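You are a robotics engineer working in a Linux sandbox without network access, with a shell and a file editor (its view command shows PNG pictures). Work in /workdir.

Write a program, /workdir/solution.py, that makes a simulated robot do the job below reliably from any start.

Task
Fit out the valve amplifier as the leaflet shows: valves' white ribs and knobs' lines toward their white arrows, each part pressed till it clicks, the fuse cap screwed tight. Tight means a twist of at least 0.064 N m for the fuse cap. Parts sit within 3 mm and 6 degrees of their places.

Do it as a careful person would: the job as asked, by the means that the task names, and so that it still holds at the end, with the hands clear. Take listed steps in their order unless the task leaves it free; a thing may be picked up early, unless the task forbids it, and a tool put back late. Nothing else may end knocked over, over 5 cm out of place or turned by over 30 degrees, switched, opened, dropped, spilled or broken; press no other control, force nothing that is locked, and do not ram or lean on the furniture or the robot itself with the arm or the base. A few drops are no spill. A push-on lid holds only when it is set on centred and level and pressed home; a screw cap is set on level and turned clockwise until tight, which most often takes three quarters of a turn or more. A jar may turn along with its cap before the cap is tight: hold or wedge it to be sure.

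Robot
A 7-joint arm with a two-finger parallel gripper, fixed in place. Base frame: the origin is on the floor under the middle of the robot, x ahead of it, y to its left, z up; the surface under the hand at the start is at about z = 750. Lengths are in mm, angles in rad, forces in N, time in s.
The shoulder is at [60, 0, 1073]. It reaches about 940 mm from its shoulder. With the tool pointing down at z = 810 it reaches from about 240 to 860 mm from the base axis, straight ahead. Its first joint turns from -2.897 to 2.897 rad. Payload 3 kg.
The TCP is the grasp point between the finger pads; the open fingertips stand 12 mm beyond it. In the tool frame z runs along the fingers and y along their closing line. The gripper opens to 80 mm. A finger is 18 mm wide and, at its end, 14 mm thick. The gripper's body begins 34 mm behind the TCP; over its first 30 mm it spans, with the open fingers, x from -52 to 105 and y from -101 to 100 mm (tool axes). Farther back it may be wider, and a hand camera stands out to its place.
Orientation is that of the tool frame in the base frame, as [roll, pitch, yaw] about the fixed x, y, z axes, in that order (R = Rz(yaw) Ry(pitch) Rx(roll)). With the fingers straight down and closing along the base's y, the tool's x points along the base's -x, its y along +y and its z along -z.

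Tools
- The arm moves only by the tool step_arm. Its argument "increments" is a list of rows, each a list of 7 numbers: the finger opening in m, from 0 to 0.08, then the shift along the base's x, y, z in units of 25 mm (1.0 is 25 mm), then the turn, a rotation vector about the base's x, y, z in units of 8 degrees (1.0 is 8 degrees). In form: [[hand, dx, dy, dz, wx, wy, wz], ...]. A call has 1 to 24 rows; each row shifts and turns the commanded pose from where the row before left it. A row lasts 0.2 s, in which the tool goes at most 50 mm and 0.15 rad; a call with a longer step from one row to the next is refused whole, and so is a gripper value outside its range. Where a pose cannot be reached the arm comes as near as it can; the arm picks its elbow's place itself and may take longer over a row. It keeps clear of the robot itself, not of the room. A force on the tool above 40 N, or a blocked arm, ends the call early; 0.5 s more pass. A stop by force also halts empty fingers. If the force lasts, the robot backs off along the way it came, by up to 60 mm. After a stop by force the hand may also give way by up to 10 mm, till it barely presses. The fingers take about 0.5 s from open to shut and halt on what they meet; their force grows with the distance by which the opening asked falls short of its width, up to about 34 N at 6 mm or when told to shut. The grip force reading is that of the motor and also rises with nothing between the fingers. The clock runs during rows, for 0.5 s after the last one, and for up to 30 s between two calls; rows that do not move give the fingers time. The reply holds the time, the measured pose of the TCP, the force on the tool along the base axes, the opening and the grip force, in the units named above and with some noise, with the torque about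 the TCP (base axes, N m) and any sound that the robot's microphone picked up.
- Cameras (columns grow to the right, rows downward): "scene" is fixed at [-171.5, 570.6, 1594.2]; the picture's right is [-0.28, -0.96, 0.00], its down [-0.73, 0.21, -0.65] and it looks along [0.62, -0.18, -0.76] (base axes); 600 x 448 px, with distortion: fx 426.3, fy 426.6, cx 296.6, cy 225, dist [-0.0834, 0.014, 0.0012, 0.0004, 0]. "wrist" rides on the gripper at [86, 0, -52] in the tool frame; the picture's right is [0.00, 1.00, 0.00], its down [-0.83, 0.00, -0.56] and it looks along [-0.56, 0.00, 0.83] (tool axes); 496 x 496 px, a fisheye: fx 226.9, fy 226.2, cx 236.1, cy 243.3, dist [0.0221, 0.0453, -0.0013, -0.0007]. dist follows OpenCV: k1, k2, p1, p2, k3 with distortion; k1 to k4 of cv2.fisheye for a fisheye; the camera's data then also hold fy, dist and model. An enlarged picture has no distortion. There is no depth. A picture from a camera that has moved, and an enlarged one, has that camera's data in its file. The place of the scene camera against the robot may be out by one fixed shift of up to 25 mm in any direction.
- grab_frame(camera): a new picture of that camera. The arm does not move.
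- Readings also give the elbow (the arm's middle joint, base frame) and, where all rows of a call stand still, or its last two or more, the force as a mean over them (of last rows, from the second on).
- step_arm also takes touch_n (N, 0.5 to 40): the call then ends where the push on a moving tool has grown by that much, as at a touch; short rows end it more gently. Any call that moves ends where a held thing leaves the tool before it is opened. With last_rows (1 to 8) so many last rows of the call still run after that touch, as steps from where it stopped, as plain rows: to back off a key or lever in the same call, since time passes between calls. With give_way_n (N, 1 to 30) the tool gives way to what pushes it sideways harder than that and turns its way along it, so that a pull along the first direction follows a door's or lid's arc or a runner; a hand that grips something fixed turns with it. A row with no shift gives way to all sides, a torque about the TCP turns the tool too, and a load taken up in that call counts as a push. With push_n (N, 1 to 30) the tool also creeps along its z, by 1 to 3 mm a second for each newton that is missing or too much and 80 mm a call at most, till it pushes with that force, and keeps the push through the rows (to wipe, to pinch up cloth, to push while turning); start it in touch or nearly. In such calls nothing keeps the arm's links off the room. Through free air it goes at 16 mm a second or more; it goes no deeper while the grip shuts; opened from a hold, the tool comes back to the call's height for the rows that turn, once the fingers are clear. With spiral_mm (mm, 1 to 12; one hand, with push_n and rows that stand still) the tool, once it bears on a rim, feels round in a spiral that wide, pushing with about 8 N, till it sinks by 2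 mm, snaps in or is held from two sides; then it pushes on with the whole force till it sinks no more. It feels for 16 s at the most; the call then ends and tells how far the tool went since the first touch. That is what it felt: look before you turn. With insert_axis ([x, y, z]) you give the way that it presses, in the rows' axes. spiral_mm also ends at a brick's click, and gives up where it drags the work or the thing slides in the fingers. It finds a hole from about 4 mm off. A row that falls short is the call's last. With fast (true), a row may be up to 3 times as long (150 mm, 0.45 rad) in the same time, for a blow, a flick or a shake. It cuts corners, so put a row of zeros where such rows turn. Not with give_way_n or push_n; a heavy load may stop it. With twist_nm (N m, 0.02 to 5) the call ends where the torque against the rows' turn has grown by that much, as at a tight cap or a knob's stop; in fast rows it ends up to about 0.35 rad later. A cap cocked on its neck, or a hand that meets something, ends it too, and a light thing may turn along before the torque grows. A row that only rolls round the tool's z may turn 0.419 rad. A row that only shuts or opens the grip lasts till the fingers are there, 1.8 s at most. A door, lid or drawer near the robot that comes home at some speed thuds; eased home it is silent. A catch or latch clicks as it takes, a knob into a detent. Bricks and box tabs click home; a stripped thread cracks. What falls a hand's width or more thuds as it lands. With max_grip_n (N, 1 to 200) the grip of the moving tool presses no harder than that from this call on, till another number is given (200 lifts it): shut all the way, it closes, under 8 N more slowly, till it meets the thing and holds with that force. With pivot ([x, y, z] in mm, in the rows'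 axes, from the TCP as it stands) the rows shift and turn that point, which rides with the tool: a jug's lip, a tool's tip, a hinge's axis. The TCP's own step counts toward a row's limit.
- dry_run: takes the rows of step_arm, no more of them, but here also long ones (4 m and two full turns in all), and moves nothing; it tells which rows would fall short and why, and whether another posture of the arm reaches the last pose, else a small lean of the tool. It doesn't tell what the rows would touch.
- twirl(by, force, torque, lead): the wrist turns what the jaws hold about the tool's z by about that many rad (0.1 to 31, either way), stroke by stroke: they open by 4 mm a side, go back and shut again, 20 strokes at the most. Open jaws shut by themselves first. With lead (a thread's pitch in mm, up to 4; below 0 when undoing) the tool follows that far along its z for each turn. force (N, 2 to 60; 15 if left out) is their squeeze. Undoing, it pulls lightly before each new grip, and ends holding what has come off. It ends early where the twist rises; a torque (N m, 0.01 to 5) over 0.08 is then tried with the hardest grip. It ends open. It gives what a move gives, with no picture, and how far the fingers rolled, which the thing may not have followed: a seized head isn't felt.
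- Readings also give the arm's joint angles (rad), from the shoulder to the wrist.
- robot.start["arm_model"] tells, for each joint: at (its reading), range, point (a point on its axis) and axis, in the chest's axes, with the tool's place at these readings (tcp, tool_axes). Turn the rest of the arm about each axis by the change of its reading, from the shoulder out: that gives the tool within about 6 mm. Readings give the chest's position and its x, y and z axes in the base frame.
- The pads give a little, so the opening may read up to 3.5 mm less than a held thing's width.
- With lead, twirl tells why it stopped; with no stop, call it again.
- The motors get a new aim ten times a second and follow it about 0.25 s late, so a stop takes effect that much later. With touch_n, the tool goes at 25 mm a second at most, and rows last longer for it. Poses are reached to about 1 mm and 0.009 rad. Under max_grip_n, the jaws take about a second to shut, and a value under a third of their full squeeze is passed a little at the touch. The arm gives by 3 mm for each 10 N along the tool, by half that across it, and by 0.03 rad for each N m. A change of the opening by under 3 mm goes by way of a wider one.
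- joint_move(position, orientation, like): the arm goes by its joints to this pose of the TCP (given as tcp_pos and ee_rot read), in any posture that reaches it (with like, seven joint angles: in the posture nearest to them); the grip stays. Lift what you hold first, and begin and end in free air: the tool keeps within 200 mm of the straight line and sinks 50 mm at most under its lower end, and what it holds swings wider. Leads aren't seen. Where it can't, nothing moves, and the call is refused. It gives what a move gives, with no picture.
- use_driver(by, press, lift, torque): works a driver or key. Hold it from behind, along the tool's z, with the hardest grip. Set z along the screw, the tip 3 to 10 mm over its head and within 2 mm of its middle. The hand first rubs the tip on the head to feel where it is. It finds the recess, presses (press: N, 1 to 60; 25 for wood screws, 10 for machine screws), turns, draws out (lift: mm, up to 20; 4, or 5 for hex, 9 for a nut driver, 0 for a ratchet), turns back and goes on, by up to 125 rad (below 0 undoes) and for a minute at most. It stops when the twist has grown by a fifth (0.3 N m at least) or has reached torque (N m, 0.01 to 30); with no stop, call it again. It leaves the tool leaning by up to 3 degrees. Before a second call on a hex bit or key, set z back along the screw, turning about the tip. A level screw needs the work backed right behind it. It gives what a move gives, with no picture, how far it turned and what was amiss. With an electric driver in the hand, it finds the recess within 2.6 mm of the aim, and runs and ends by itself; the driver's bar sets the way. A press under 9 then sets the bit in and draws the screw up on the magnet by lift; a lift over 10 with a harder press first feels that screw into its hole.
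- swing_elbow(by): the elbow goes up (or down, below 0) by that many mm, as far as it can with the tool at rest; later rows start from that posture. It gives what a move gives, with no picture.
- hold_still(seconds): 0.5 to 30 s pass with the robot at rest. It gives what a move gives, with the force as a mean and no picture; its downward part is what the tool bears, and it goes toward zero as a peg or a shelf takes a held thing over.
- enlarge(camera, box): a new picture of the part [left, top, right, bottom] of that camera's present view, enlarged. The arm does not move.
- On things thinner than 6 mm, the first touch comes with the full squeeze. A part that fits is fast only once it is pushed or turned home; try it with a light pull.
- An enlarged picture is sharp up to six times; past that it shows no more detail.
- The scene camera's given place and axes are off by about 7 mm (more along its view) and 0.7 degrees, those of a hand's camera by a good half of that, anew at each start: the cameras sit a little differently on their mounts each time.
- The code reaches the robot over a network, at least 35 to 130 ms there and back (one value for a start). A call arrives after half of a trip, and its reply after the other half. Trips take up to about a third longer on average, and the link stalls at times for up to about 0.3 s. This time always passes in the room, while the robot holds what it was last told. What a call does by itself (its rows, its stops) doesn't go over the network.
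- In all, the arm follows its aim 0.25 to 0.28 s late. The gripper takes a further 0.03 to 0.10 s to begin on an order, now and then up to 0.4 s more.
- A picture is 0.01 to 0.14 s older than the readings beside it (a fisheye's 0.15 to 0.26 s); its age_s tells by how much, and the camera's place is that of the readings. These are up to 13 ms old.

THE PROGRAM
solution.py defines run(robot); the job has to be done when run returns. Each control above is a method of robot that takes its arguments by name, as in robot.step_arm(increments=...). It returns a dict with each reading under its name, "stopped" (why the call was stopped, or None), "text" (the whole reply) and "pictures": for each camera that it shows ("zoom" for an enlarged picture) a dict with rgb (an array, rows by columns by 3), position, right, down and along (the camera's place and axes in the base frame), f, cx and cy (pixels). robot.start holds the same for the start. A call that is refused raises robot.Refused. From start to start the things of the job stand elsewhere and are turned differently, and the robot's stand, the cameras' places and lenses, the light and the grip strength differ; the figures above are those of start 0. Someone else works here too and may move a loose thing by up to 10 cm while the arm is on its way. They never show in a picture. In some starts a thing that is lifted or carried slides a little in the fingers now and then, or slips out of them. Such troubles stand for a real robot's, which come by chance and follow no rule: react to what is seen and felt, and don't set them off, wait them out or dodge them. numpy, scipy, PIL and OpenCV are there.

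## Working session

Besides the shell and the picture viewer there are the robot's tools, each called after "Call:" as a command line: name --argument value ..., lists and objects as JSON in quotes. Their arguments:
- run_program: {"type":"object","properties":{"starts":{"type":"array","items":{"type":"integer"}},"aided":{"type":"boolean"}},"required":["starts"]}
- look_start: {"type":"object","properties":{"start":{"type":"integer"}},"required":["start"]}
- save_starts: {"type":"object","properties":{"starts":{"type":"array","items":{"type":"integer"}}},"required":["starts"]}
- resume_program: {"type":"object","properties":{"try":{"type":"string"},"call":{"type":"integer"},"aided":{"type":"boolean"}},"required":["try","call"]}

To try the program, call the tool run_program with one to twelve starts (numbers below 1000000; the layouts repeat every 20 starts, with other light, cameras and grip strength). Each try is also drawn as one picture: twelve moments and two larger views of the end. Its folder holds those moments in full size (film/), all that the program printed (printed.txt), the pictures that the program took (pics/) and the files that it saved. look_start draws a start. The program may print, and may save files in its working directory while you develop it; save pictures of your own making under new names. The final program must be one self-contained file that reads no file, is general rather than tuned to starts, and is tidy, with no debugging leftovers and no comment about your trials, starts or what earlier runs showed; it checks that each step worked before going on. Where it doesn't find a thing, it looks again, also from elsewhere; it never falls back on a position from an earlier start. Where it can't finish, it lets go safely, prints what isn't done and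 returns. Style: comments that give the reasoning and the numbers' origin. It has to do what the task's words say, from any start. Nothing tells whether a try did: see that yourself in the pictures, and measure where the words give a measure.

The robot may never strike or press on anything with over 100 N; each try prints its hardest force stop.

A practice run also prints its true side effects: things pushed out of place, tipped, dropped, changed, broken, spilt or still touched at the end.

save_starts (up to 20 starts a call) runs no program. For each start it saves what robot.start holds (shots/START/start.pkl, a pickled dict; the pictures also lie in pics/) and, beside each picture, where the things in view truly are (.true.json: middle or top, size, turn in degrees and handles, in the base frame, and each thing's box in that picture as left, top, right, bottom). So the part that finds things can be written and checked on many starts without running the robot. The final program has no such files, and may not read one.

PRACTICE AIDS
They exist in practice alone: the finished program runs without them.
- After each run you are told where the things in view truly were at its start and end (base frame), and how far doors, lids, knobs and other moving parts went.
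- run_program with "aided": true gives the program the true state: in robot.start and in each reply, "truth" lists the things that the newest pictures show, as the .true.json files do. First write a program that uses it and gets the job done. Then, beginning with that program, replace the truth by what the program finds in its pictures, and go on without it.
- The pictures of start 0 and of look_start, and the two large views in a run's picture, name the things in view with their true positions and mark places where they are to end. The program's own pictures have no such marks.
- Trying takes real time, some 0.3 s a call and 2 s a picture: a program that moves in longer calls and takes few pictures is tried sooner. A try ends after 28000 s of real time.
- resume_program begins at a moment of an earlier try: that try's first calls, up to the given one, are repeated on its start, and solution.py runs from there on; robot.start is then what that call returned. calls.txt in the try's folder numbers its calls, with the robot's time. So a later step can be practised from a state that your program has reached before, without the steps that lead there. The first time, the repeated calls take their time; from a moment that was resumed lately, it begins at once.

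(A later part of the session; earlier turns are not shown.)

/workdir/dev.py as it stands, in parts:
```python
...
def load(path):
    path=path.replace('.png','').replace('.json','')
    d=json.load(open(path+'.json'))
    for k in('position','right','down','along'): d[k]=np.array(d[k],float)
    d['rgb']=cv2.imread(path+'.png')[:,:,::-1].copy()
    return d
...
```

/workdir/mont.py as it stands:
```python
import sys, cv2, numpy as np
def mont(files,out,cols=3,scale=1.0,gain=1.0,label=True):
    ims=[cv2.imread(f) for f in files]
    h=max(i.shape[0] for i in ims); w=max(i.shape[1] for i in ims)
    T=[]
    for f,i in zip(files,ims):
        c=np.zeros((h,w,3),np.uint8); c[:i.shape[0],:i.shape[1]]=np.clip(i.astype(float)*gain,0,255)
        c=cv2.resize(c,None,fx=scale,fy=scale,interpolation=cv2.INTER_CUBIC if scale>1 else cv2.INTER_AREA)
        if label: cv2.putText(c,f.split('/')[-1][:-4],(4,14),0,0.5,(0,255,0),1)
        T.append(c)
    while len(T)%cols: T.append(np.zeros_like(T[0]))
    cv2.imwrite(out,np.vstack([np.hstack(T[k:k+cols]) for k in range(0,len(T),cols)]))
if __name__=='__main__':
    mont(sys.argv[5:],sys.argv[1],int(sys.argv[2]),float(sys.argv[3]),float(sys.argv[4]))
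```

View /tmp/m.png

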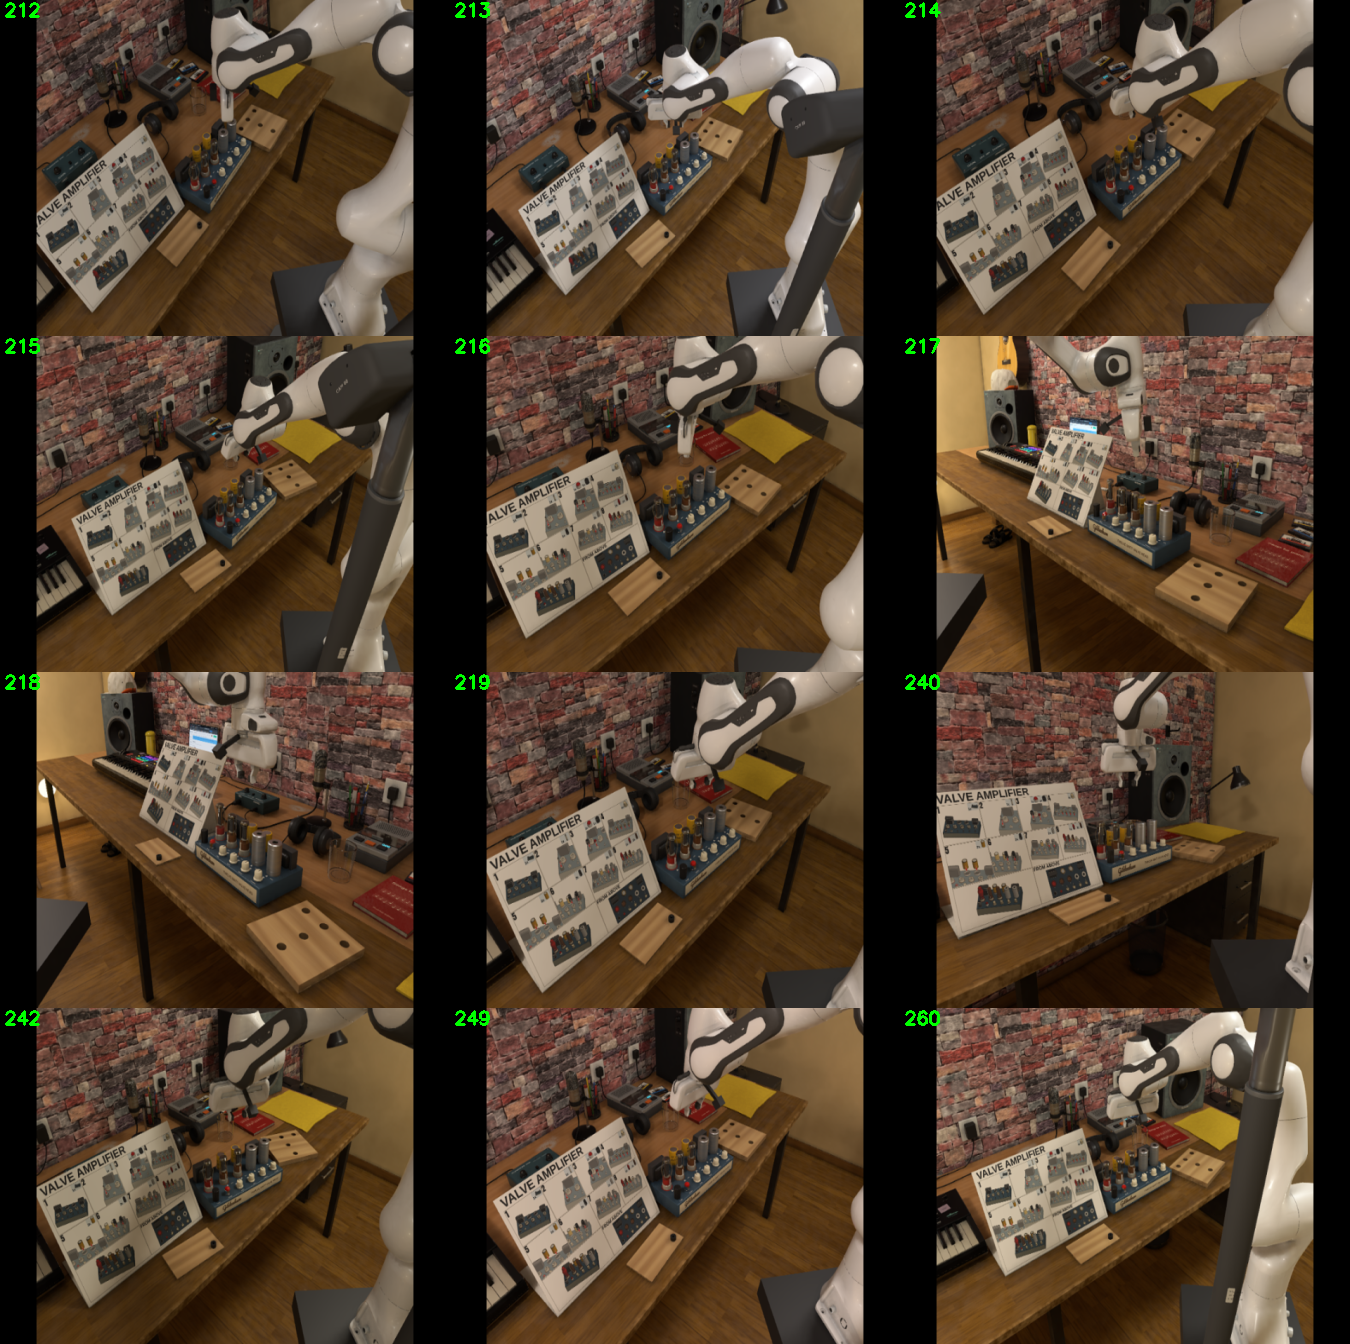

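Call:
run_program --starts '[301,303,304,305,306,307,308,310,311,325,329,343]'

```text
start 301: the program ran to its end; ended at 824 s after 556 calls; force stops 0; side effects: none; picture: runs/032_start301/film.png
truly, at the start (base frame, mm): amplifier chassis middle [612.0, 398.0, 805.0], turned -46.0 degrees; fuse middle [336.0, 419.0, 772.0], turned -45.0 degrees; rectifier valve middle [814.0, 168.0, 807.0], turned -1.0 degrees; output valve middle [756.0, 196.0, 801.0], turned -46.0 degrees; output valve middle [871.0, 139.0, 801.0], turned 9.0 degrees; preamp valve middle [785.0, 110.0, 790.0], turned -56.0 degrees; preamp valve middle [757.0, 53.0, 790.0], turned -11.0 degrees; valve shield middle [728.0, 139.0, 809.0], turned -26.0 degrees; capacitor middle [700.0, 82.0, 798.0], turned -26.0 degrees; valve shield middle [843.0, 82.0, 809.0], turned -26.0 degrees; capacitor middle [814.0, 25.0, 798.0], turned -26.0 degrees; pointer knob middle [282.0, 544.0, 766.0], turned -15.0 degrees; pointer knob middle [313.0, 513.0, 766.0], turned -70.0 degrees; pointer knob middle [344.0, 482.0, 766.0], turned -35.0 degrees; pointer knob middle [376.0, 451.0, 766.0], turned -90.0 degrees; lamp jewel middle [254.0, 500.0, 766.0], turned -45.0 degrees
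truly, at the end (base frame, mm): amplifier chassis middle [612.0, 398.0, 805.0], turned -46.0 degrees; rectifier valve middle [814.0, 168.0, 807.0], turned -1.0 degrees; output valve middle [756.0, 196.0, 801.0], turned -46.0 degrees; output valve middle [871.0, 139.0, 801.0], turned 9.0 degrees; preamp valve middle [783.0, 145.0, 785.0], turned 28.0 degrees; preamp valve middle [653.0, 349.0, 841.0], turned -45.0 degrees; valve shield middle [728.0, 139.0, 809.0], turned -26.0 degrees; capacitor middle [627.0, 460.0, 833.0], turned -67.0 degrees; valve shield middle [843.0, 82.0, 809.0], turned -26.0 degrees; capacitor middle [674.0, 411.0, 832.0], turned -26.0 degrees; pointer knob middle [544.0, 380.0, 817.0], turned -46.0 degrees; pointer knob middle [619.0, 302.0, 817.0], turned -47.0 degrees; pointer knob middle [656.0, 264.0, 817.0], turned -46.0 degrees; pointer knob middle [582.0, 341.0, 817.0], turned -46.0 degrees; lamp jewel middle [507.0, 419.0, 818.0], turned -26.0 degrees; fuse cap middle [474.0, 454.0, 830.0], turned -30.0 degrees
preamp valve, attempt 1: the preamp valve has left the fingers
preamp valve, attempt 2: no preamp valve is to be seen
preamp valve, attempt 3: no preamp valve is to be seen
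preamp valve, attempt 4: no preamp valve is to be seen
preamp valve, attempt 5: no preamp valve is to be seen
preamp valve, attempt 6: no preamp valve is to be seen
Stopped: the preamp valve could not be fitted
Not fitted: preamp valve, valve shield, valve shield, rectifier valve, output valve, output valve

start 303: the program ran to its end; ended at 629 s after 427 calls; force stops 0; side effects: none; picture: runs/032_start303/film.png
truly, at the start (base frame, mm): amplifier chassis middle [578.0, 385.0, 805.0], turned -47.0 degrees; fuse middle [299.0, 479.0, 772.0], turned -39.0 degrees; rectifier valve middle [800.0, 146.0, 807.0], turned -29.0 degrees; output valve middle [761.0, 197.0, 801.0], turned -74.0 degrees; output valve middle [837.0, 94.0, 801.0], turned -19.0 degrees; preamp valve middle [747.0, 108.0, 790.0], turned -84.0 degrees; preamp valve middle [696.0, 69.0, 790.0], turned -39.0 degrees; valve shield middle [710.0, 159.0, 809.0], turned -54.0 degrees; capacitor middle [658.0, 121.0, 798.0], turned -54.0 degrees; valve shield middle [786.0, 56.0, 809.0], turned -54.0 degrees; capacitor middle [734.0, 18.0, 798.0], turned -54.0 degrees; pointer knob middle [232.0, 597.0, 766.0], turned -9.0 degrees; pointer knob middle [267.0, 569.0, 766.0], turned -64.0 degrees; pointer knob middle [301.0, 542.0, 766.0], turned -29.0 degrees; pointer knob middle [335.0, 514.0, 766.0], turned -84.0 degrees; lamp jewel middle [210.0, 551.0, 766.0], turned -39.0 degrees
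truly, at the end (base frame, mm): amplifier chassis middle [578.0, 385.0, 805.0], turned -47.0 degrees; rectifier valve middle [488.0, 476.0, 857.0], turned -47.0 degrees; output valve middle [575.0, 382.0, 851.0], turned -47.0 degrees; output valve middle [531.0, 429.0, 851.0], turned -47.0 degrees; preamp valve middle [662.0, 288.0, 841.0], turned -47.0 degrees; preamp valve middle [618.0, 335.0, 841.0], turned -48.0 degrees; valve shield middle [662.0, 289.0, 843.0], turned -83.0 degrees; capacitor middle [595.0, 447.0, 832.0], turned -118.0 degrees; valve shield middle [619.0, 336.0, 843.0], turned -53.0 degrees; capacitor middle [641.0, 397.0, 833.0], turned -37.0 degrees; pointer knob middle [621.0, 250.0, 817.0], turned -47.0 degrees; pointer knob middle [547.0, 329.0, 817.0], turned -49.0 degrees; pointer knob middle [584.0, 290.0, 817.0], turned -47.0 degrees; pointer knob middle [510.0, 369.0, 817.0], turned -47.0 degrees; lamp jewel middle [474.0, 408.0, 818.0], turned -60.0 degrees; fuse cap middle [441.0, 443.0, 830.0], turned -56.0 degrees
All parts are fitted, and the fuse cap is tight.

start 304: the program ran to its end; ended at 577 s after 414 calls; force stops 0; side effects: none; picture: runs/032_start304/film.png
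truly, at the start (base frame, mm): amplifier chassis middle [571.0, 372.0, 805.0], turned -45.0 degrees; fuse middle [282.0, 453.0, 772.0], turned -42.0 degrees; rectifier valve middle [827.0, 174.0, 807.0], turned -25.0 degrees; output valve middle [786.0, 223.0, 801.0], turned -70.0 degrees; output valve middle [868.0, 124.0, 801.0], turned -15.0 degrees; preamp valve middle [777.0, 133.0, 790.0], turned -80.0 degrees; preamp valve middle [728.0, 91.0, 790.0], turned -35.0 degrees; valve shield middle [737.0, 182.0, 809.0], turned -50.0 degrees; capacitor middle [688.0, 141.0, 798.0], turned -50.0 degrees; valve shield middle [819.0, 84.0, 809.0], turned -50.0 degrees; capacitor middle [770.0, 43.0, 798.0], turned -50.0 degrees; pointer knob middle [222.0, 575.0, 766.0], turned -12.0 degrees; pointer knob middle [254.0, 545.0, 766.0], turned -67.0 degrees; pointer knob middle [287.0, 516.0, 766.0], turned -32.0 degrees; pointer knob middle [320.0, 487.0, 766.0], turned -87.0 degrees; lamp jewel middle [196.0, 530.0, 766.0], turned -42.0 degrees
truly, at the end (base frame, mm): amplifier chassis middle [571.0, 372.0, 805.0], turned -45.0 degrees; rectifier valve middle [477.0, 459.0, 857.0], turned -45.0 degrees; output valve middle [522.0, 413.0, 851.0], turned -44.0 degrees; output valve middle [568.0, 368.0, 851.0], turned -43.0 degrees; preamp valve middle [659.0, 279.0, 841.0], turned -45.0 degrees; preamp valve middle [613.0, 324.0, 841.0], turned -43.0 degrees; valve shield middle [614.0, 324.0, 843.0], turned -50.0 degrees; capacitor middle [633.0, 386.0, 833.0], turned -50.0 degrees; valve shield middle [660.0, 279.0, 843.0], turned -89.0 degrees; capacitor middle [585.0, 434.0, 832.0], turned -90.0 degrees; pointer knob middle [543.0, 314.0, 817.0], turned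 -45.0 degrees; pointer knob middle [581.0, 276.0, 817.0], turned -45.0 degrees; pointer knob middle [620.0, 239.0, 817.0], turned -45.0 degrees; pointer knob middle [504.0, 352.0, 817.0], turned -45.0 degrees; lamp jewel middle [466.0, 390.0, 818.0], turned -63.0 degrees; fuse cap middle [431.0, 424.0, 830.0], turned -33.0 degrees
All parts are fitted, and the fuse cap is tight.

start 305: the program ran to its end; ended at 563 s after 399 calls; force stops 0; side effects: none; picture: runs/032_start305/film.png
truly, at the start (base frame, mm): amplifier chassis middle [566.0, 376.0, 805.0], turned -40.0 degrees; fuse middle [307.0, 449.0, 772.0], turned -46.0 degrees; rectifier valve middle [772.0, 175.0, 807.0], turned -21.0 degrees; output valve middle [728.0, 221.0, 801.0], turned -66.0 degrees; output valve middle [816.0, 128.0, 801.0], turned -11.0 degrees; preamp valve middle [725.0, 131.0, 790.0], turned -76.0 degrees; preamp valve middle [679.0, 86.0, 790.0], turned -31.0 degrees; valve shield middle [682.0, 177.0, 809.0], turned -46.0 degrees; capacitor middle [636.0, 133.0, 798.0], turned -46.0 degrees; valve shield middle [770.0, 85.0, 809.0], turned -46.0 degrees; capacitor middle [724.0, 40.0, 798.0], turned -46.0 degrees; pointer knob middle [255.0, 575.0, 766.0], turned -16.0 degrees; pointer knob middle [286.0, 543.0, 766.0], turned -71.0 degrees; pointer knob middle [316.0, 511.0, 766.0], turned -36.0 degrees; pointer knob middle [347.0, 480.0, 766.0], turned -91.0 degrees; lamp jewel middle [227.0, 532.0, 766.0], turned -46.0 degrees
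truly, at the end (base frame, mm): amplifier chassis middle [565.0, 376.0, 805.0], turned -40.0 degrees; rectifier valve middle [465.0, 456.0, 857.0], turned -41.0 degrees; output valve middle [562.0, 373.0, 851.0], turned -42.0 degrees; output valve middle [514.0, 414.0, 851.0], turned -39.0 degrees; preamp valve middle [660.0, 289.0, 841.0], turned -40.0 degrees; preamp valve middle [611.0, 331.0, 841.0], turned -40.0 degrees; valve shield middle [660.0, 290.0, 843.0], turned -85.0 degrees; capacitor middle [626.0, 395.0, 832.0], turned -67.0 degrees; valve shield middle [611.0, 331.0, 843.0], turned -45.0 degrees; capacitor middle [574.0, 439.0, 832.0], turned -86.0 degrees; pointer knob middle [500.0, 352.0, 817.0], turned -41.0 degrees; pointer knob middle [582.0, 282.0, 817.0], turned -40.0 degrees; pointer knob middle [623.0, 247.0, 817.0], turned -40.0 degrees; pointer knob middle [541.0, 317.0, 817.0], turned -40.0 degrees; lamp jewel middle [459.0, 387.0, 818.0], turned -41.0 degrees; fuse cap middle [422.0, 418.0, 830.0], turned -35.0 degrees
All parts are fitted, and the fuse cap is tight.

start 306: the program ran to its end; ended at 567 s after 408 calls; force stops 0; side effects: none; picture: runs/032_start306/film.png
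truly, at the start (base frame, mm): amplifier chassis middle [561.0, 345.0, 805.0], turned -43.0 degrees; fuse middle [304.0, 432.0, 772.0], turned -45.0 degrees; rectifier valve middle [791.0, 166.0, 807.0], turned -22.0 degrees; output valve middle [747.0, 213.0, 801.0], turned -67.0 degrees; output valve middle [835.0, 118.0, 801.0], turned -12.0 degrees; preamp valve middle [744.0, 123.0, 790.0], turned -77.0 degrees; preamp valve middle [697.0, 79.0, 790.0], turned -32.0 degrees; valve shield middle [701.0, 170.0, 809.0], turned -47.0 degrees; capacitor middle [654.0, 126.0, 798.0], turned -47.0 degrees; valve shield middle [788.0, 76.0, 809.0], turned -47.0 degrees; capacitor middle [741.0, 32.0, 798.0], turned -47.0 degrees; pointer knob middle [249.0, 556.0, 766.0], turned -15.0 degrees; pointer knob middle [281.0, 525.0, 766.0], turned -70.0 degrees; pointer knob middle [312.0, 494.0, 766.0], turned -35.0 degrees; pointer knob middle [343.0, 463.0, 766.0], turned -90.0 degrees; lamp jewel middle [222.0, 513.0, 766.0], turned -45.0 degrees
truly, at the end (base frame, mm): amplifier chassis middle [561.0, 345.0, 805.0], turned -43.0 degrees; rectifier valve middle [465.0, 430.0, 857.0], turned -44.0 degrees; output valve middle [558.0, 342.0, 851.0], turned -44.0 degrees; output valve middle [511.0, 386.0, 851.0], turned -41.0 degrees; preamp valve middle [651.0, 255.0, 841.0], turned -44.0 degrees; preamp valve middle [605.0, 298.0, 841.0], turned -42.0 degrees; valve shield middle [652.0, 255.0, 843.0], turned -99.0 degrees; capacitor middle [573.0, 408.0, 833.0], turned -87.0 degrees; valve shield middle [605.0, 299.0, 843.0], turned -47.0 degrees; capacitor middle [623.0, 362.0, 832.0], turned -47.0 degrees; pointer knob middle [534.0, 287.0, 817.0], turned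 -43.0 degrees; pointer knob middle [574.0, 250.0, 817.0], turned -43.0 degrees; pointer knob middle [613.0, 214.0, 817.0], turned -43.0 degrees; pointer knob middle [495.0, 324.0, 817.0], turned -43.0 degrees; lamp jewel middle [455.0, 361.0, 818.0], turned -24.0 degrees; fuse cap middle [420.0, 394.0, 830.0], turned -28.0 degrees
All parts are fitted, and the fuse cap is tight.

start 307: the program ran to its end; ended at 598 s after 424 calls; force stops 0; side effects: none; picture: runs/032_start307/film.png
truly, at the start (base frame, mm): amplifier chassis middle [579.0, 395.0, 805.0], turned -42.0 degrees; fuse middle [333.0, 440.0, 772.0], turned -45.0 degrees; rectifier valve middle [783.0, 136.0, 807.0], turned -20.0 degrees; output valve middle [737.0, 181.0, 801.0], turned -65.0 degrees; output valve middle [828.0, 90.0, 801.0], turned -10.0 degrees; preamp valve middle [737.0, 91.0, 790.0], turned -75.0 degrees; preamp valve middle [692.0, 45.0, 790.0], turned -30.0 degrees; valve shield middle [692.0, 136.0, 809.0], turned -45.0 degrees; capacitor middle [647.0, 91.0, 798.0], turned -45.0 degrees; valve shield middle [783.0, 45.0, 809.0], turned -45.0 degrees; capacitor middle [737.0, 0.0, 798.0], turned -45.0 degrees; pointer knob middle [279.0, 565.0, 766.0], turned -15.0 degrees; pointer knob middle [310.0, 534.0, 766.0], turned -70.0 degrees; pointer knob middle [342.0, 502.0, 766.0], turned -35.0 degrees; pointer knob middle [373.0, 471.0, 766.0], turned -90.0 degrees; lamp jewel middle [252.0, 522.0, 766.0], turned -45.0 degrees
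truly, at the end (base frame, mm): amplifier chassis middle [579.0, 395.0, 805.0], turned -42.0 degrees; rectifier valve middle [482.0, 478.0, 857.0], turned -43.0 degrees; output valve middle [576.0, 391.0, 851.0], turned -42.0 degrees; output valve middle [529.0, 434.0, 851.0], turned -41.0 degrees; preamp valve middle [671.0, 305.0, 841.0], turned -41.0 degrees; preamp valve middle [623.0, 348.0, 841.0], turned -41.0 degrees; valve shield middle [671.0, 306.0, 843.0], turned -85.0 degrees; capacitor middle [591.0, 457.0, 833.0], turned -86.0 degrees; valve shield middle [624.0, 349.0, 843.0], turned -43.0 degrees; capacitor middle [641.0, 412.0, 833.0], turned -29.0 degrees; pointer knob middle [513.0, 372.0, 817.0], turned -42.0 degrees; pointer knob middle [593.0, 300.0, 817.0], turned -46.0 degrees; pointer knob middle [633.0, 263.0, 817.0], turned -43.0 degrees; pointer knob middle [553.0, 336.0, 817.0], turned -42.0 degrees; lamp jewel middle [473.0, 408.0, 818.0], turned -44.0 degrees; fuse cap middle [437.0, 441.0, 830.0], turned -33.0 degrees
capacitor, attempt 1: the capacitor is no longer where it was
All parts are fitted, and the fuse cap is tight.

start 308: the program ran to its end; ended at 640 s after 449 calls; force stops 0; side effects: none; picture: runs/032_start308/film.png
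truly, at the start (base frame, mm): amplifier chassis middle [563.0, 384.0, 805.0], turned -44.0 degrees; fuse middle [293.0, 477.0, 772.0], turned -35.0 degrees; rectifier valve middle [794.0, 175.0, 807.0], turned -32.0 degrees; output valve middle [759.0, 229.0, 801.0], turned -77.0 degrees; output valve middle [828.0, 121.0, 801.0], turned -22.0 degrees; preamp valve middle [739.0, 141.0, 790.0], turned -87.0 degrees; preamp valve middle [686.0, 106.0, 790.0], turned -42.0 degrees; valve shield middle [706.0, 195.0, 809.0], turned -57.0 degrees; capacitor middle [652.0, 160.0, 798.0], turned -57.0 degrees; valve shield middle [775.0, 87.0, 809.0], turned -57.0 degrees; capacitor middle [721.0, 52.0, 798.0], turned -57.0 degrees; pointer knob middle [219.0, 590.0, 766.0], turned -5.0 degrees; pointer knob middle [255.0, 565.0, 766.0], turned -60.0 degrees; pointer knob middle [291.0, 539.0, 766.0], turned -25.0 degrees; pointer knob middle [327.0, 514.0, 766.0], turned -80.0 degrees; lamp jewel middle [199.0, 543.0, 766.0], turned -35.0 degrees
truly, at the end (base frame, mm): amplifier chassis middle [563.0, 383.0, 805.0], turned -44.0 degrees; rectifier valve middle [468.0, 469.0, 857.0], turned -45.0 degrees; output valve middle [559.0, 380.0, 851.0], turned -44.0 degrees; output valve middle [513.0, 425.0, 851.0], turned -43.0 degrees; preamp valve middle [651.0, 291.0, 841.0], turned -42.0 degrees; preamp valve middle [605.0, 336.0, 841.0], turned -44.0 degrees; valve shield middle [652.0, 292.0, 843.0], turned -110.0 degrees; capacitor middle [576.0, 446.0, 833.0], turned -97.0 degrees; valve shield middle [606.0, 336.0, 843.0], turned -57.0 degrees; capacitor middle [625.0, 399.0, 833.0], turned -57.0 degrees; pointer knob middle [496.0, 363.0, 817.0], turned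 -43.0 degrees; pointer knob middle [534.0, 326.0, 817.0], turned -45.0 degrees; pointer knob middle [612.0, 251.0, 817.0], turned -44.0 degrees; pointer knob middle [573.0, 288.0, 817.0], turned -44.0 degrees; lamp jewel middle [457.0, 401.0, 818.0], turned -56.0 degrees; fuse cap middle [422.0, 434.0, 830.0], turned -20.0 degrees
rectifier valve, attempt 1: the rectifier valve has left the fingers
All parts are fitted, and the fuse cap is tight.

start 310: the program ran to its end; ended at 1253 s after 889 calls; force stops 0; side effects: none; picture: runs/032_start310/film.png
truly, at the start (base frame, mm): amplifier chassis middle [592.0, 414.0, 805.0], turned -45.0 degrees; fuse middle [280.0, 448.0, 772.0], turned -49.0 degrees; rectifier valve middle [772.0, 176.0, 807.0], turned -2.0 degrees; output valve middle [715.0, 205.0, 801.0], turned -47.0 degrees; output valve middle [829.0, 146.0, 801.0], turned 8.0 degrees; preamp valve middle [742.0, 119.0, 790.0], turned -57.0 degrees; preamp valve middle [714.0, 62.0, 790.0], turned -12.0 degrees; valve shield middle [686.0, 148.0, 809.0], turned -27.0 degrees; capacitor middle [657.0, 91.0, 798.0], turned -27.0 degrees; valve shield middle [800.0, 90.0, 809.0], turned -27.0 degrees; capacitor middle [771.0, 33.0, 798.0], turned -27.0 degrees; pointer knob middle [235.0, 576.0, 766.0], turned -19.0 degrees; pointer knob middle [264.0, 543.0, 766.0], turned -74.0 degrees; pointer knob middle [293.0, 510.0, 766.0], turned -39.0 degrees; pointer knob middle [322.0, 476.0, 766.0], turned -94.0 degrees; lamp jewel middle [205.0, 535.0, 766.0], turned -49.0 degrees
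truly, at the end (base frame, mm): amplifier chassis middle [592.0, 414.0, 805.0], turned -45.0 degrees; rectifier valve middle [499.0, 502.0, 857.0], turned -48.0 degrees; output valve middle [361.0, 421.0, 765.0], turned 106.0 degrees; output valve middle [543.0, 456.0, 851.0], turned -45.0 degrees; valve shield middle [680.0, 321.0, 843.0], turned 3.0 degrees; capacitor middle [606.0, 477.0, 833.0], turned -67.0 degrees; valve shield middle [634.0, 366.0, 843.0], turned -27.0 degrees; capacitor middle [654.0, 428.0, 833.0], turned -27.0 degrees; pointer knob middle [563.0, 357.0, 817.0], turned -45.0 degrees; pointer knob middle [639.0, 281.0, 817.0], turned -45.0 degrees; pointer knob middle [601.0, 319.0, 817.0], turned -45.0 degrees; pointer knob middle [525.0, 395.0, 817.0], turned -45.0 degrees; lamp jewel middle [487.0, 433.0, 818.0], turned -27.0 degrees; fuse cap middle [453.0, 467.0, 830.0], turned -34.0 degrees; valve stand middle [743.0, 119.0, 760.0], turned -27.0 degrees
pointer knob, attempt 1: the pointer knob is no longer where it was
output valve, attempt 1: the output valve has left the fingers
output valve, attempt 2: no output valve is to be seen
output valve, attempt 3: no output valve is to be seen
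output valve, attempt 4: no output valve is to be seen
output valve, attempt 5: no output valve is to be seen
output valve, attempt 6: no output valve is to be seen
Stopped: the output valve could not be fitted
Not fitted: output valve

start 311: the program ran to its end; ended at 929 s after 653 calls; force stops 0; side effects: none; picture: runs/032_start311/film.png
truly, at the start (base frame, mm): amplifier chassis middle [575.0, 386.0, 805.0], turned -49.0 degrees; fuse middle [317.0, 429.0, 772.0], turned -46.0 degrees; rectifier valve middle [787.0, 170.0, 807.0], turned -18.0 degrees; output valve middle [740.0, 213.0, 801.0], turned -63.0 degrees; output valve middle [834.0, 126.0, 801.0], turned -8.0 degrees; preamp valve middle [743.0, 123.0, 790.0], turned -73.0 degrees; preamp valve middle [700.0, 76.0, 790.0], turned -28.0 degrees; valve shield middle [697.0, 167.0, 809.0], turned -43.0 degrees; capacitor middle [654.0, 120.0, 798.0], turned -43.0 degrees; valve shield middle [791.0, 80.0, 809.0], turned -43.0 degrees; capacitor middle [748.0, 33.0, 798.0], turned -43.0 degrees; pointer knob middle [266.0, 554.0, 766.0], turned -16.0 degrees; pointer knob middle [297.0, 522.0, 766.0], turned -71.0 degrees; pointer knob middle [327.0, 491.0, 766.0], turned -36.0 degrees; pointer knob middle [358.0, 459.0, 766.0], turned -91.0 degrees; lamp jewel middle [238.0, 511.0, 766.0], turned -46.0 degrees
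truly, at the end (base frame, mm): amplifier chassis middle [575.0, 386.0, 805.0], turned -49.0 degrees; rectifier valve middle [878.0, 262.0, 768.0], turned 5.0 degrees; output valve middle [717.0, 242.0, 797.0], turned -74.0 degrees; output valve middle [834.0, 126.0, 801.0], turned -8.0 degrees; valve shield middle [614.0, 335.0, 843.0], turned -43.0 degrees; capacitor middle [638.0, 396.0, 833.0], turned -42.0 degrees; valve shield middle [656.0, 287.0, 843.0], turned -73.0 degrees; capacitor middle [593.0, 447.0, 833.0], turned -81.0 degrees; pointer knob middle [542.0, 331.0, 817.0], turned -49.0 degrees; pointer knob middle [578.0, 290.0, 817.0], turned -49.0 degrees; pointer knob middle [613.0, 250.0, 817.0], turned -49.0 degrees; pointer knob middle [507.0, 372.0, 817.0], turned -49.0 degrees; lamp jewel middle [471.0, 412.0, 818.0], turned -72.0 degrees; fuse cap middle [439.0, 448.0, 830.0], turned -35.0 degrees; valve stand middle [744.0, 123.0, 760.0], turned -43.0 degrees
rectifier valve, attempt 1: the rectifier valve has left the fingers
rectifier valve, attempt 2: no rectifier valve is to be seen
rectifier valve, attempt 3: no rectifier valve is to be seen
rectifier valve, attempt 4: no rectifier valve is to be seen
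rectifier valve, attempt 5: no rectifier valve is to be seen
rectifier valve, attempt 6: no rectifier valve is to be seen
Stopped: the rectifier valve could not be fitted
Not fitted: rectifier valve, output valve, output valve

start 325: the program ran to its end; ended at 573 s after 414 calls; force stops 0; side effects: none; picture: runs/032_start325/film.png
truly, at the start (base frame, mm): amplifier chassis middle [565.0, 376.0, 805.0], turned -40.0 degrees; fuse middle [307.0, 449.0, 772.0], turned -46.0 degrees; rectifier valve middle [772.0, 175.0, 807.0], turned -21.0 degrees; output valve middle [728.0, 221.0, 801.0], turned -66.0 degrees; output valve middle [816.0, 128.0, 801.0], turned -11.0 degrees; preamp valve middle [725.0, 131.0, 790.0], turned -76.0 degrees; preamp valve middle [679.0, 87.0, 790.0], turned -31.0 degrees; valve shield middle [682.0, 178.0, 809.0], turned -46.0 degrees; capacitor middle [636.0, 133.0, 798.0], turned -46.0 degrees; valve shield middle [770.0, 85.0, 809.0], turned -46.0 degrees; capacitor middle [724.0, 41.0, 798.0], turned -46.0 degrees; pointer knob middle [255.0, 575.0, 766.0], turned -16.0 degrees; pointer knob middle [286.0, 543.0, 766.0], turned -71.0 degrees; pointer knob middle [316.0, 511.0, 766.0], turned -36.0 degrees; pointer knob middle [347.0, 480.0, 766.0], turned -91.0 degrees; lamp jewel middle [227.0, 532.0, 766.0], turned -46.0 degrees
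truly, at the end (base frame, mm): amplifier chassis middle [565.0, 376.0, 805.0], turned -40.0 degrees; rectifier valve middle [465.0, 456.0, 857.0], turned -41.0 degrees; output valve middle [562.0, 373.0, 851.0], turned -40.0 degrees; output valve middle [513.0, 414.0, 851.0], turned -41.0 degrees; preamp valve middle [660.0, 290.0, 841.0], turned -40.0 degrees; preamp valve middle [611.0, 331.0, 841.0], turned -41.0 degrees; valve shield middle [660.0, 290.0, 843.0], turned -6.0 degrees; capacitor middle [574.0, 439.0, 833.0], turned -87.0 degrees; valve shield middle [612.0, 332.0, 843.0], turned -46.0 degrees; capacitor middle [627.0, 396.0, 833.0], turned -47.0 degrees; pointer knob middle [582.0, 282.0, 817.0], turned -40.0 degrees; pointer knob middle [624.0, 247.0, 817.0], turned -40.0 degrees; pointer knob middle [541.0, 317.0, 817.0], turned -40.0 degrees; pointer knob middle [500.0, 351.0, 817.0], turned -40.0 degrees; lamp jewel middle [459.0, 386.0, 818.0], turned -62.0 degrees; fuse cap middle [422.0, 417.0, 830.0], turned -33.0 degrees
All parts are fitted, and the fuse cap is tight.

start 329: the program ran to its end; ended at 656 s after 460 calls; force stops 1, the hardest at 40 N; side effects: none; picture: runs/032_start329/film.png
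truly, at the start (base frame, mm): amplifier chassis middle [555.0, 362.0, 805.0], turned -51.0 degrees; fuse middle [310.0, 456.0, 772.0], turned -40.0 degrees; rectifier valve middle [804.0, 158.0, 807.0], turned -20.0 degrees; output valve middle [758.0, 203.0, 801.0], turned -65.0 degrees; output valve middle [849.0, 112.0, 801.0], turned -10.0 degrees; preamp valve middle [758.0, 113.0, 790.0], turned -75.0 degrees; preamp valve middle [714.0, 67.0, 790.0], turned -30.0 degrees; valve shield middle [714.0, 158.0, 809.0], turned -45.0 degrees; capacitor middle [669.0, 113.0, 798.0], turned -45.0 degrees; valve shield middle [804.0, 68.0, 809.0], turned -45.0 degrees; capacitor middle [759.0, 22.0, 798.0], turned -45.0 degrees; pointer knob middle [247.0, 576.0, 766.0], turned -10.0 degrees; pointer knob middle [280.0, 547.0, 766.0], turned -65.0 degrees; pointer knob middle [314.0, 519.0, 766.0], turned -30.0 degrees; pointer knob middle [347.0, 490.0, 766.0], turned -85.0 degrees; lamp jewel middle [222.0, 530.0, 766.0], turned -40.0 degrees
truly, at the end (base frame, mm): amplifier chassis middle [554.0, 362.0, 805.0], turned -51.0 degrees; rectifier valve middle [471.0, 459.0, 857.0], turned -51.0 degrees; output valve middle [510.0, 408.0, 851.0], turned -52.0 degrees; output valve middle [551.0, 359.0, 851.0], turned -51.0 degrees; preamp valve middle [631.0, 259.0, 841.0], turned -51.0 degrees; preamp valve middle [591.0, 309.0, 841.0], turned -51.0 degrees; valve shield middle [632.0, 260.0, 843.0], turned -75.0 degrees; capacitor middle [575.0, 422.0, 832.0], turned -84.0 degrees; valve shield middle [591.0, 309.0, 843.0], turned -46.0 degrees; capacitor middle [618.0, 369.0, 833.0], turned -44.0 degrees; pointer knob middle [519.0, 308.0, 817.0], turned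 -51.0 degrees; pointer knob middle [485.0, 350.0, 817.0], turned -51.0 degrees; pointer knob middle [587.0, 224.0, 817.0], turned -51.0 degrees; pointer knob middle [553.0, 266.0, 817.0], turned -50.0 degrees; lamp jewel middle [452.0, 392.0, 818.0], turned -42.0 degrees; fuse cap middle [421.0, 429.0, 830.0], turned -3.0 degrees
fuse cap, attempt 1: a move was stopped in row 4: the force on the tool passed its limit at 40 N (the readings are from after the stop); the commanded pose is now the measured one
All parts are fitted, and the fuse cap is tight.

start 343: the program ran to its end; ended at 681 s after 495 calls; force stops 1, the hardest at 40 N; side effects: none; picture: runs/032_start343/film.png
truly, at the start (base frame, mm): amplifier chassis middle [578.0, 385.0, 805.0], turned -47.0 degrees; fuse middle [299.0, 479.0, 772.0], turned -39.0 degrees; rectifier valve middle [800.0, 146.0, 807.0], turned -29.0 degrees; output valve middle [761.0, 197.0, 801.0], turned -74.0 degrees; output valve middle [837.0, 94.0, 801.0], turned -19.0 degrees; preamp valve middle [747.0, 108.0, 790.0], turned -84.0 degrees; preamp valve middle [696.0, 69.0, 790.0], turned -39.0 degrees; valve shield middle [710.0, 159.0, 809.0], turned -54.0 degrees; capacitor middle [658.0, 121.0, 798.0], turned -54.0 degrees; valve shield middle [786.0, 56.0, 809.0], turned -54.0 degrees; capacitor middle [734.0, 18.0, 798.0], turned -54.0 degrees; pointer knob middle [232.0, 597.0, 766.0], turned -9.0 degrees; pointer knob middle [267.0, 569.0, 766.0], turned -64.0 degrees; pointer knob middle [301.0, 542.0, 766.0], turned -29.0 degrees; pointer knob middle [335.0, 514.0, 766.0], turned -84.0 degrees; lamp jewel middle [210.0, 551.0, 766.0], turned -39.0 degrees
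truly, at the end (base frame, mm): amplifier chassis middle [578.0, 385.0, 805.0], turned -47.0 degrees; rectifier valve middle [487.0, 475.0, 857.0], turned -47.0 degrees; output valve middle [530.0, 428.0, 851.0], turned -47.0 degrees; output valve middle [574.0, 381.0, 851.0], turned -46.0 degrees; preamp valve middle [662.0, 288.0, 841.0], turned -47.0 degrees; preamp valve middle [618.0, 335.0, 841.0], turned -47.0 degrees; valve shield middle [662.0, 288.0, 843.0], turned -88.0 degrees; capacitor middle [594.0, 446.0, 833.0], turned -95.0 degrees; valve shield middle [618.0, 335.0, 843.0], turned -53.0 degrees; capacitor middle [640.0, 397.0, 833.0], turned -54.0 degrees; pointer knob middle [547.0, 328.0, 817.0], turned -47.0 degrees; pointer knob middle [510.0, 368.0, 817.0], turned -48.0 degrees; pointer knob middle [621.0, 249.0, 817.0], turned -47.0 degrees; pointer knob middle [584.0, 289.0, 817.0], turned -47.0 degrees; lamp jewel middle [473.0, 407.0, 818.0], turned -47.0 degrees; fuse cap middle [440.0, 442.0, 830.0], turned -147.0 degrees
lamp jewel, attempt 1: the lamp jewel does not click
lamp jewel, attempt 2: the lamp jewel does not click
valve shield, attempt 1: a move was stopped in row 5: the force on the tool passed its limit at 40 N (the readings are from after the stop); the commanded pose is now the measured one
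All parts are fitted, and the fuse cap is tight.
```

```bash
cd /workdir && python3 - <<'EOF'
import cv2, glob, numpy as np
ims=[cv2.imread(f'runs/032_start{n}/film.png')[600:] for n in (301,310,311)]
cv2.imwrite('/tmp/m.png',np.vstack(ims))
EOF
cat shots/0/pics/000_wrist.true.json | head -c 900; cat runs/032_start301/calls.txt | head -3; grep -v "step_arm$\|enlarge$" runs/032_start301/calls.txt | head
```

```text
{"time_s": 0.0, "things": [{"name": "amplifier chassis", "centre": [601.0, 415.0, 805.0], "size": [320.0, 170.0, 110.0], "yaw": -45.0, "tilt": 0, "foot_top_z": [750.0, 860.0], "box": [257, 115, 459, 315]}, {"name": "fuse", "centre": [313.0, 465.0, 772.0], "size": [6.0, 6.0, 32.0], "yaw": -43.0, "tilt": 0, "foot_top_z": [756.0, 788.0], "box": [411, 50, 430, 65]}, {"name": "rectifier valve", "centre": [793.0, 176.0, 807.0], "size": [38.0, 38.0, 102.0], "yaw": -6.0, "tilt": 0, "foot_top_z": [756.0, 858.0], "box": [213, 297, 233, 337]}, {"name": "output valve", "centre": [738.0, 209.0, 801.0], "size": [30.0, 31.0, 90.0], "yaw": -51.0, "tilt": 0, "foot_top_z": [756.0, 846.0], "box": [232, 278, 248, 316]}, {"name": "output valve", "centre": [847.0, 142.0, 801.0], "size": [30.0, 31.0, 90.0], "yaw": 4.0, "tilt": 0, "foot_top_z": [756.0, 846.0], "box": [201, 312, 218, 346]}, {"name": "preamp valv1 4.3 s step_arm
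2 4.4 s grab_frame
3 9.3 s step_arm
2 4.4 s grab_frame
```

View /tmp/m.png

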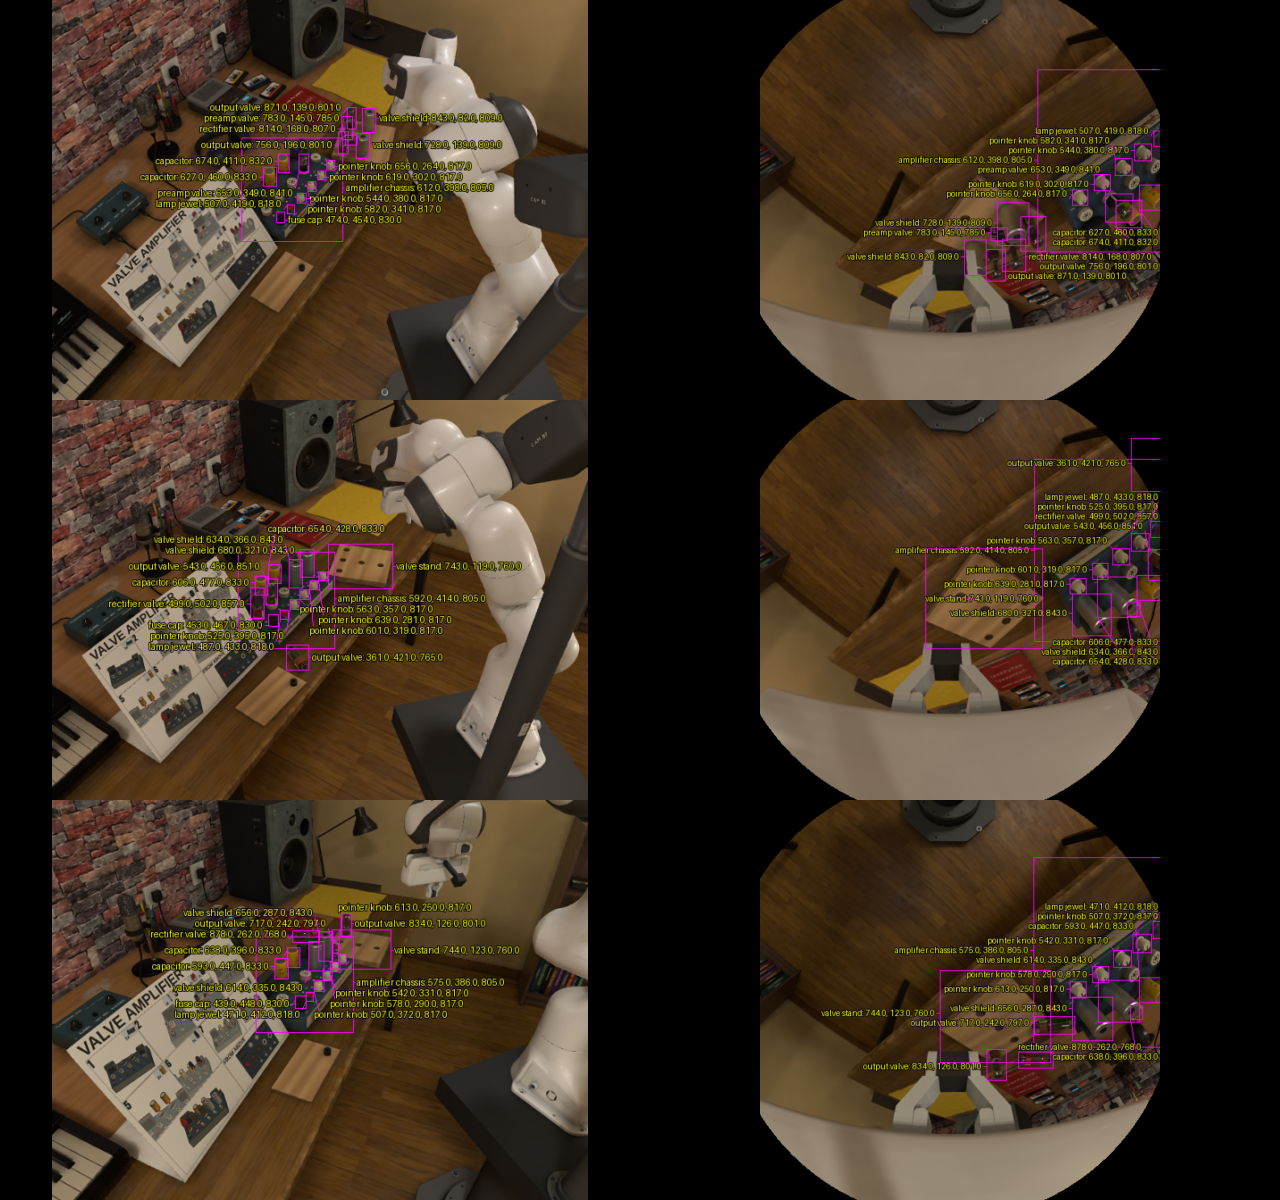

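```bash
cd /workdir && python3 - <<'EOF'
import glob, json, numpy as np, os
from mont import mont
for n in (301,310,311):
    d=f'runs/032_start{n}'
    calls=[l.split() for l in open(d+'/calls.txt')]
    pc=[c for c in calls if c[3] in('enlarge','grab_frame')]
    files=[f for f in sorted(glob.glob(d+'/pics/*.png'),key=lambda f:int(os.path.basename(f).split('_')[0])) if not os.path.basename(f).startswith('000_')]
    # the last hover picture followed by no pair of in-hand pictures
    nums=[int(c[0]) for c in pc]
    last_pair=max(k for k in range(len(nums)-1) if nums[k+1]-nums[k]==1)
    print(n,len(pc),len(files))
    for k in range(last_pair+1,last_pair+8):
        j=json.load(open(files[k][:-4]+'.json')); print('  ',pc[k][:2],os.path.basename(files[k]),j['position'])
    a=nums[last_pair+4]; print('  ',[(c[0],c[1]) for c in calls[a-1:a+9]])
    mont(files[last_pair+4:last_pair+14],f'/tmp/m{n}.png',5,0.55,1.3)
import cv2
cv2.imwrite('/tmp/m.png',np.vstack([cv2.imread(f'/tmp/m{n}.png') for n in (301,310,311)]))
EOF
```

```text
301 147 147
   ['280', '400.6'] 320_zoom.png [583.4, 296.4, 943.5]
   ['287', '409.8'] 327_zoom.png [583.5, 296.7, 951.4]
   ['290', '414.3'] 331_zoom.png [704.4, 33.5, 979.9]
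   ['293', '419.5'] 334_zoom.png [702.5, 88.7, 904.8]
   ['299', '428.3'] 340_zoom.png [648.6, 192.8, 1006.9]
   ['302', '431.1'] 343_zoom.png [604.2, 210.9, 992.5]
   ['305', '434.1'] 346_zoom.png [672.7, 173.0, 992.4]
   [('293', '419.5'), ('294', '422.1'), ('295', '423.5'), ('296', '425.1'), ('297', '427.2'), ('298', '428.2'), ('299', '428.3'), ('300', '430.2'), ('301', '431.0'), ('302', '431.1')]
310 245 245
   ['400', '553.9'] 445_zoom.png [466.6, 434.6, 956.1]
   ['408', '564.0'] 454_zoom.png [466.8, 433.0, 964.6]
   ['411', '567.5'] 457_zoom.png [640.2, 129.1, 984.6]
   ['414', '570.3'] 460_zoom.png [658.4, 146.5, 919.8]
   ['420', '579.3'] 466_zoom.png [547.9, 325.5, 1040.8]
   ['423', '581.4'] 469_zoom.png [501.7, 319.7, 997.8]
   ['426', '584.4'] 472_zoom.png [568.8, 285.2, 997.0]
   [('414', '570.3'), ('415', '572.9'), ('416', '574.0'), ('417', '575.6'), ('418', '578.3'), ('419', '579.3'), ('420', '579.3'), ('421', '580.6'), ('422', '581.4'), ('423', '581.4')]
311 167 167
   ['355', '496.9'] 398_zoom.png [573.5, 273.2, 1007.2]
   ['365', '513.7'] 409_zoom.png [571.5, 272.0, 956.1]
   ['368', '516.6'] 412_zoom.png [704.7, 97.7, 995.9]
   ['371', '520.3'] 415_zoom.png [762.1, 88.4, 938.8]
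   ['377', '529.2'] 421_zoom.png [606.0, 240.0, 1063.4]
   ['380', '532.9'] 424_zoom.png [394.7, 391.6, 1010.5]
   ['383', '535.8'] 428_zoom.png [461.0, 350.4, 1008.3]
   [('371', '520.3'), ('372', '522.6'), ('373', '524.0'), ('374', '525.6'), ('375', '528.1'), ('376', '529.1'), ('377', '529.2'), ('378', '532.1'), ('379', '532.8'), ('380', '532.9')]
```

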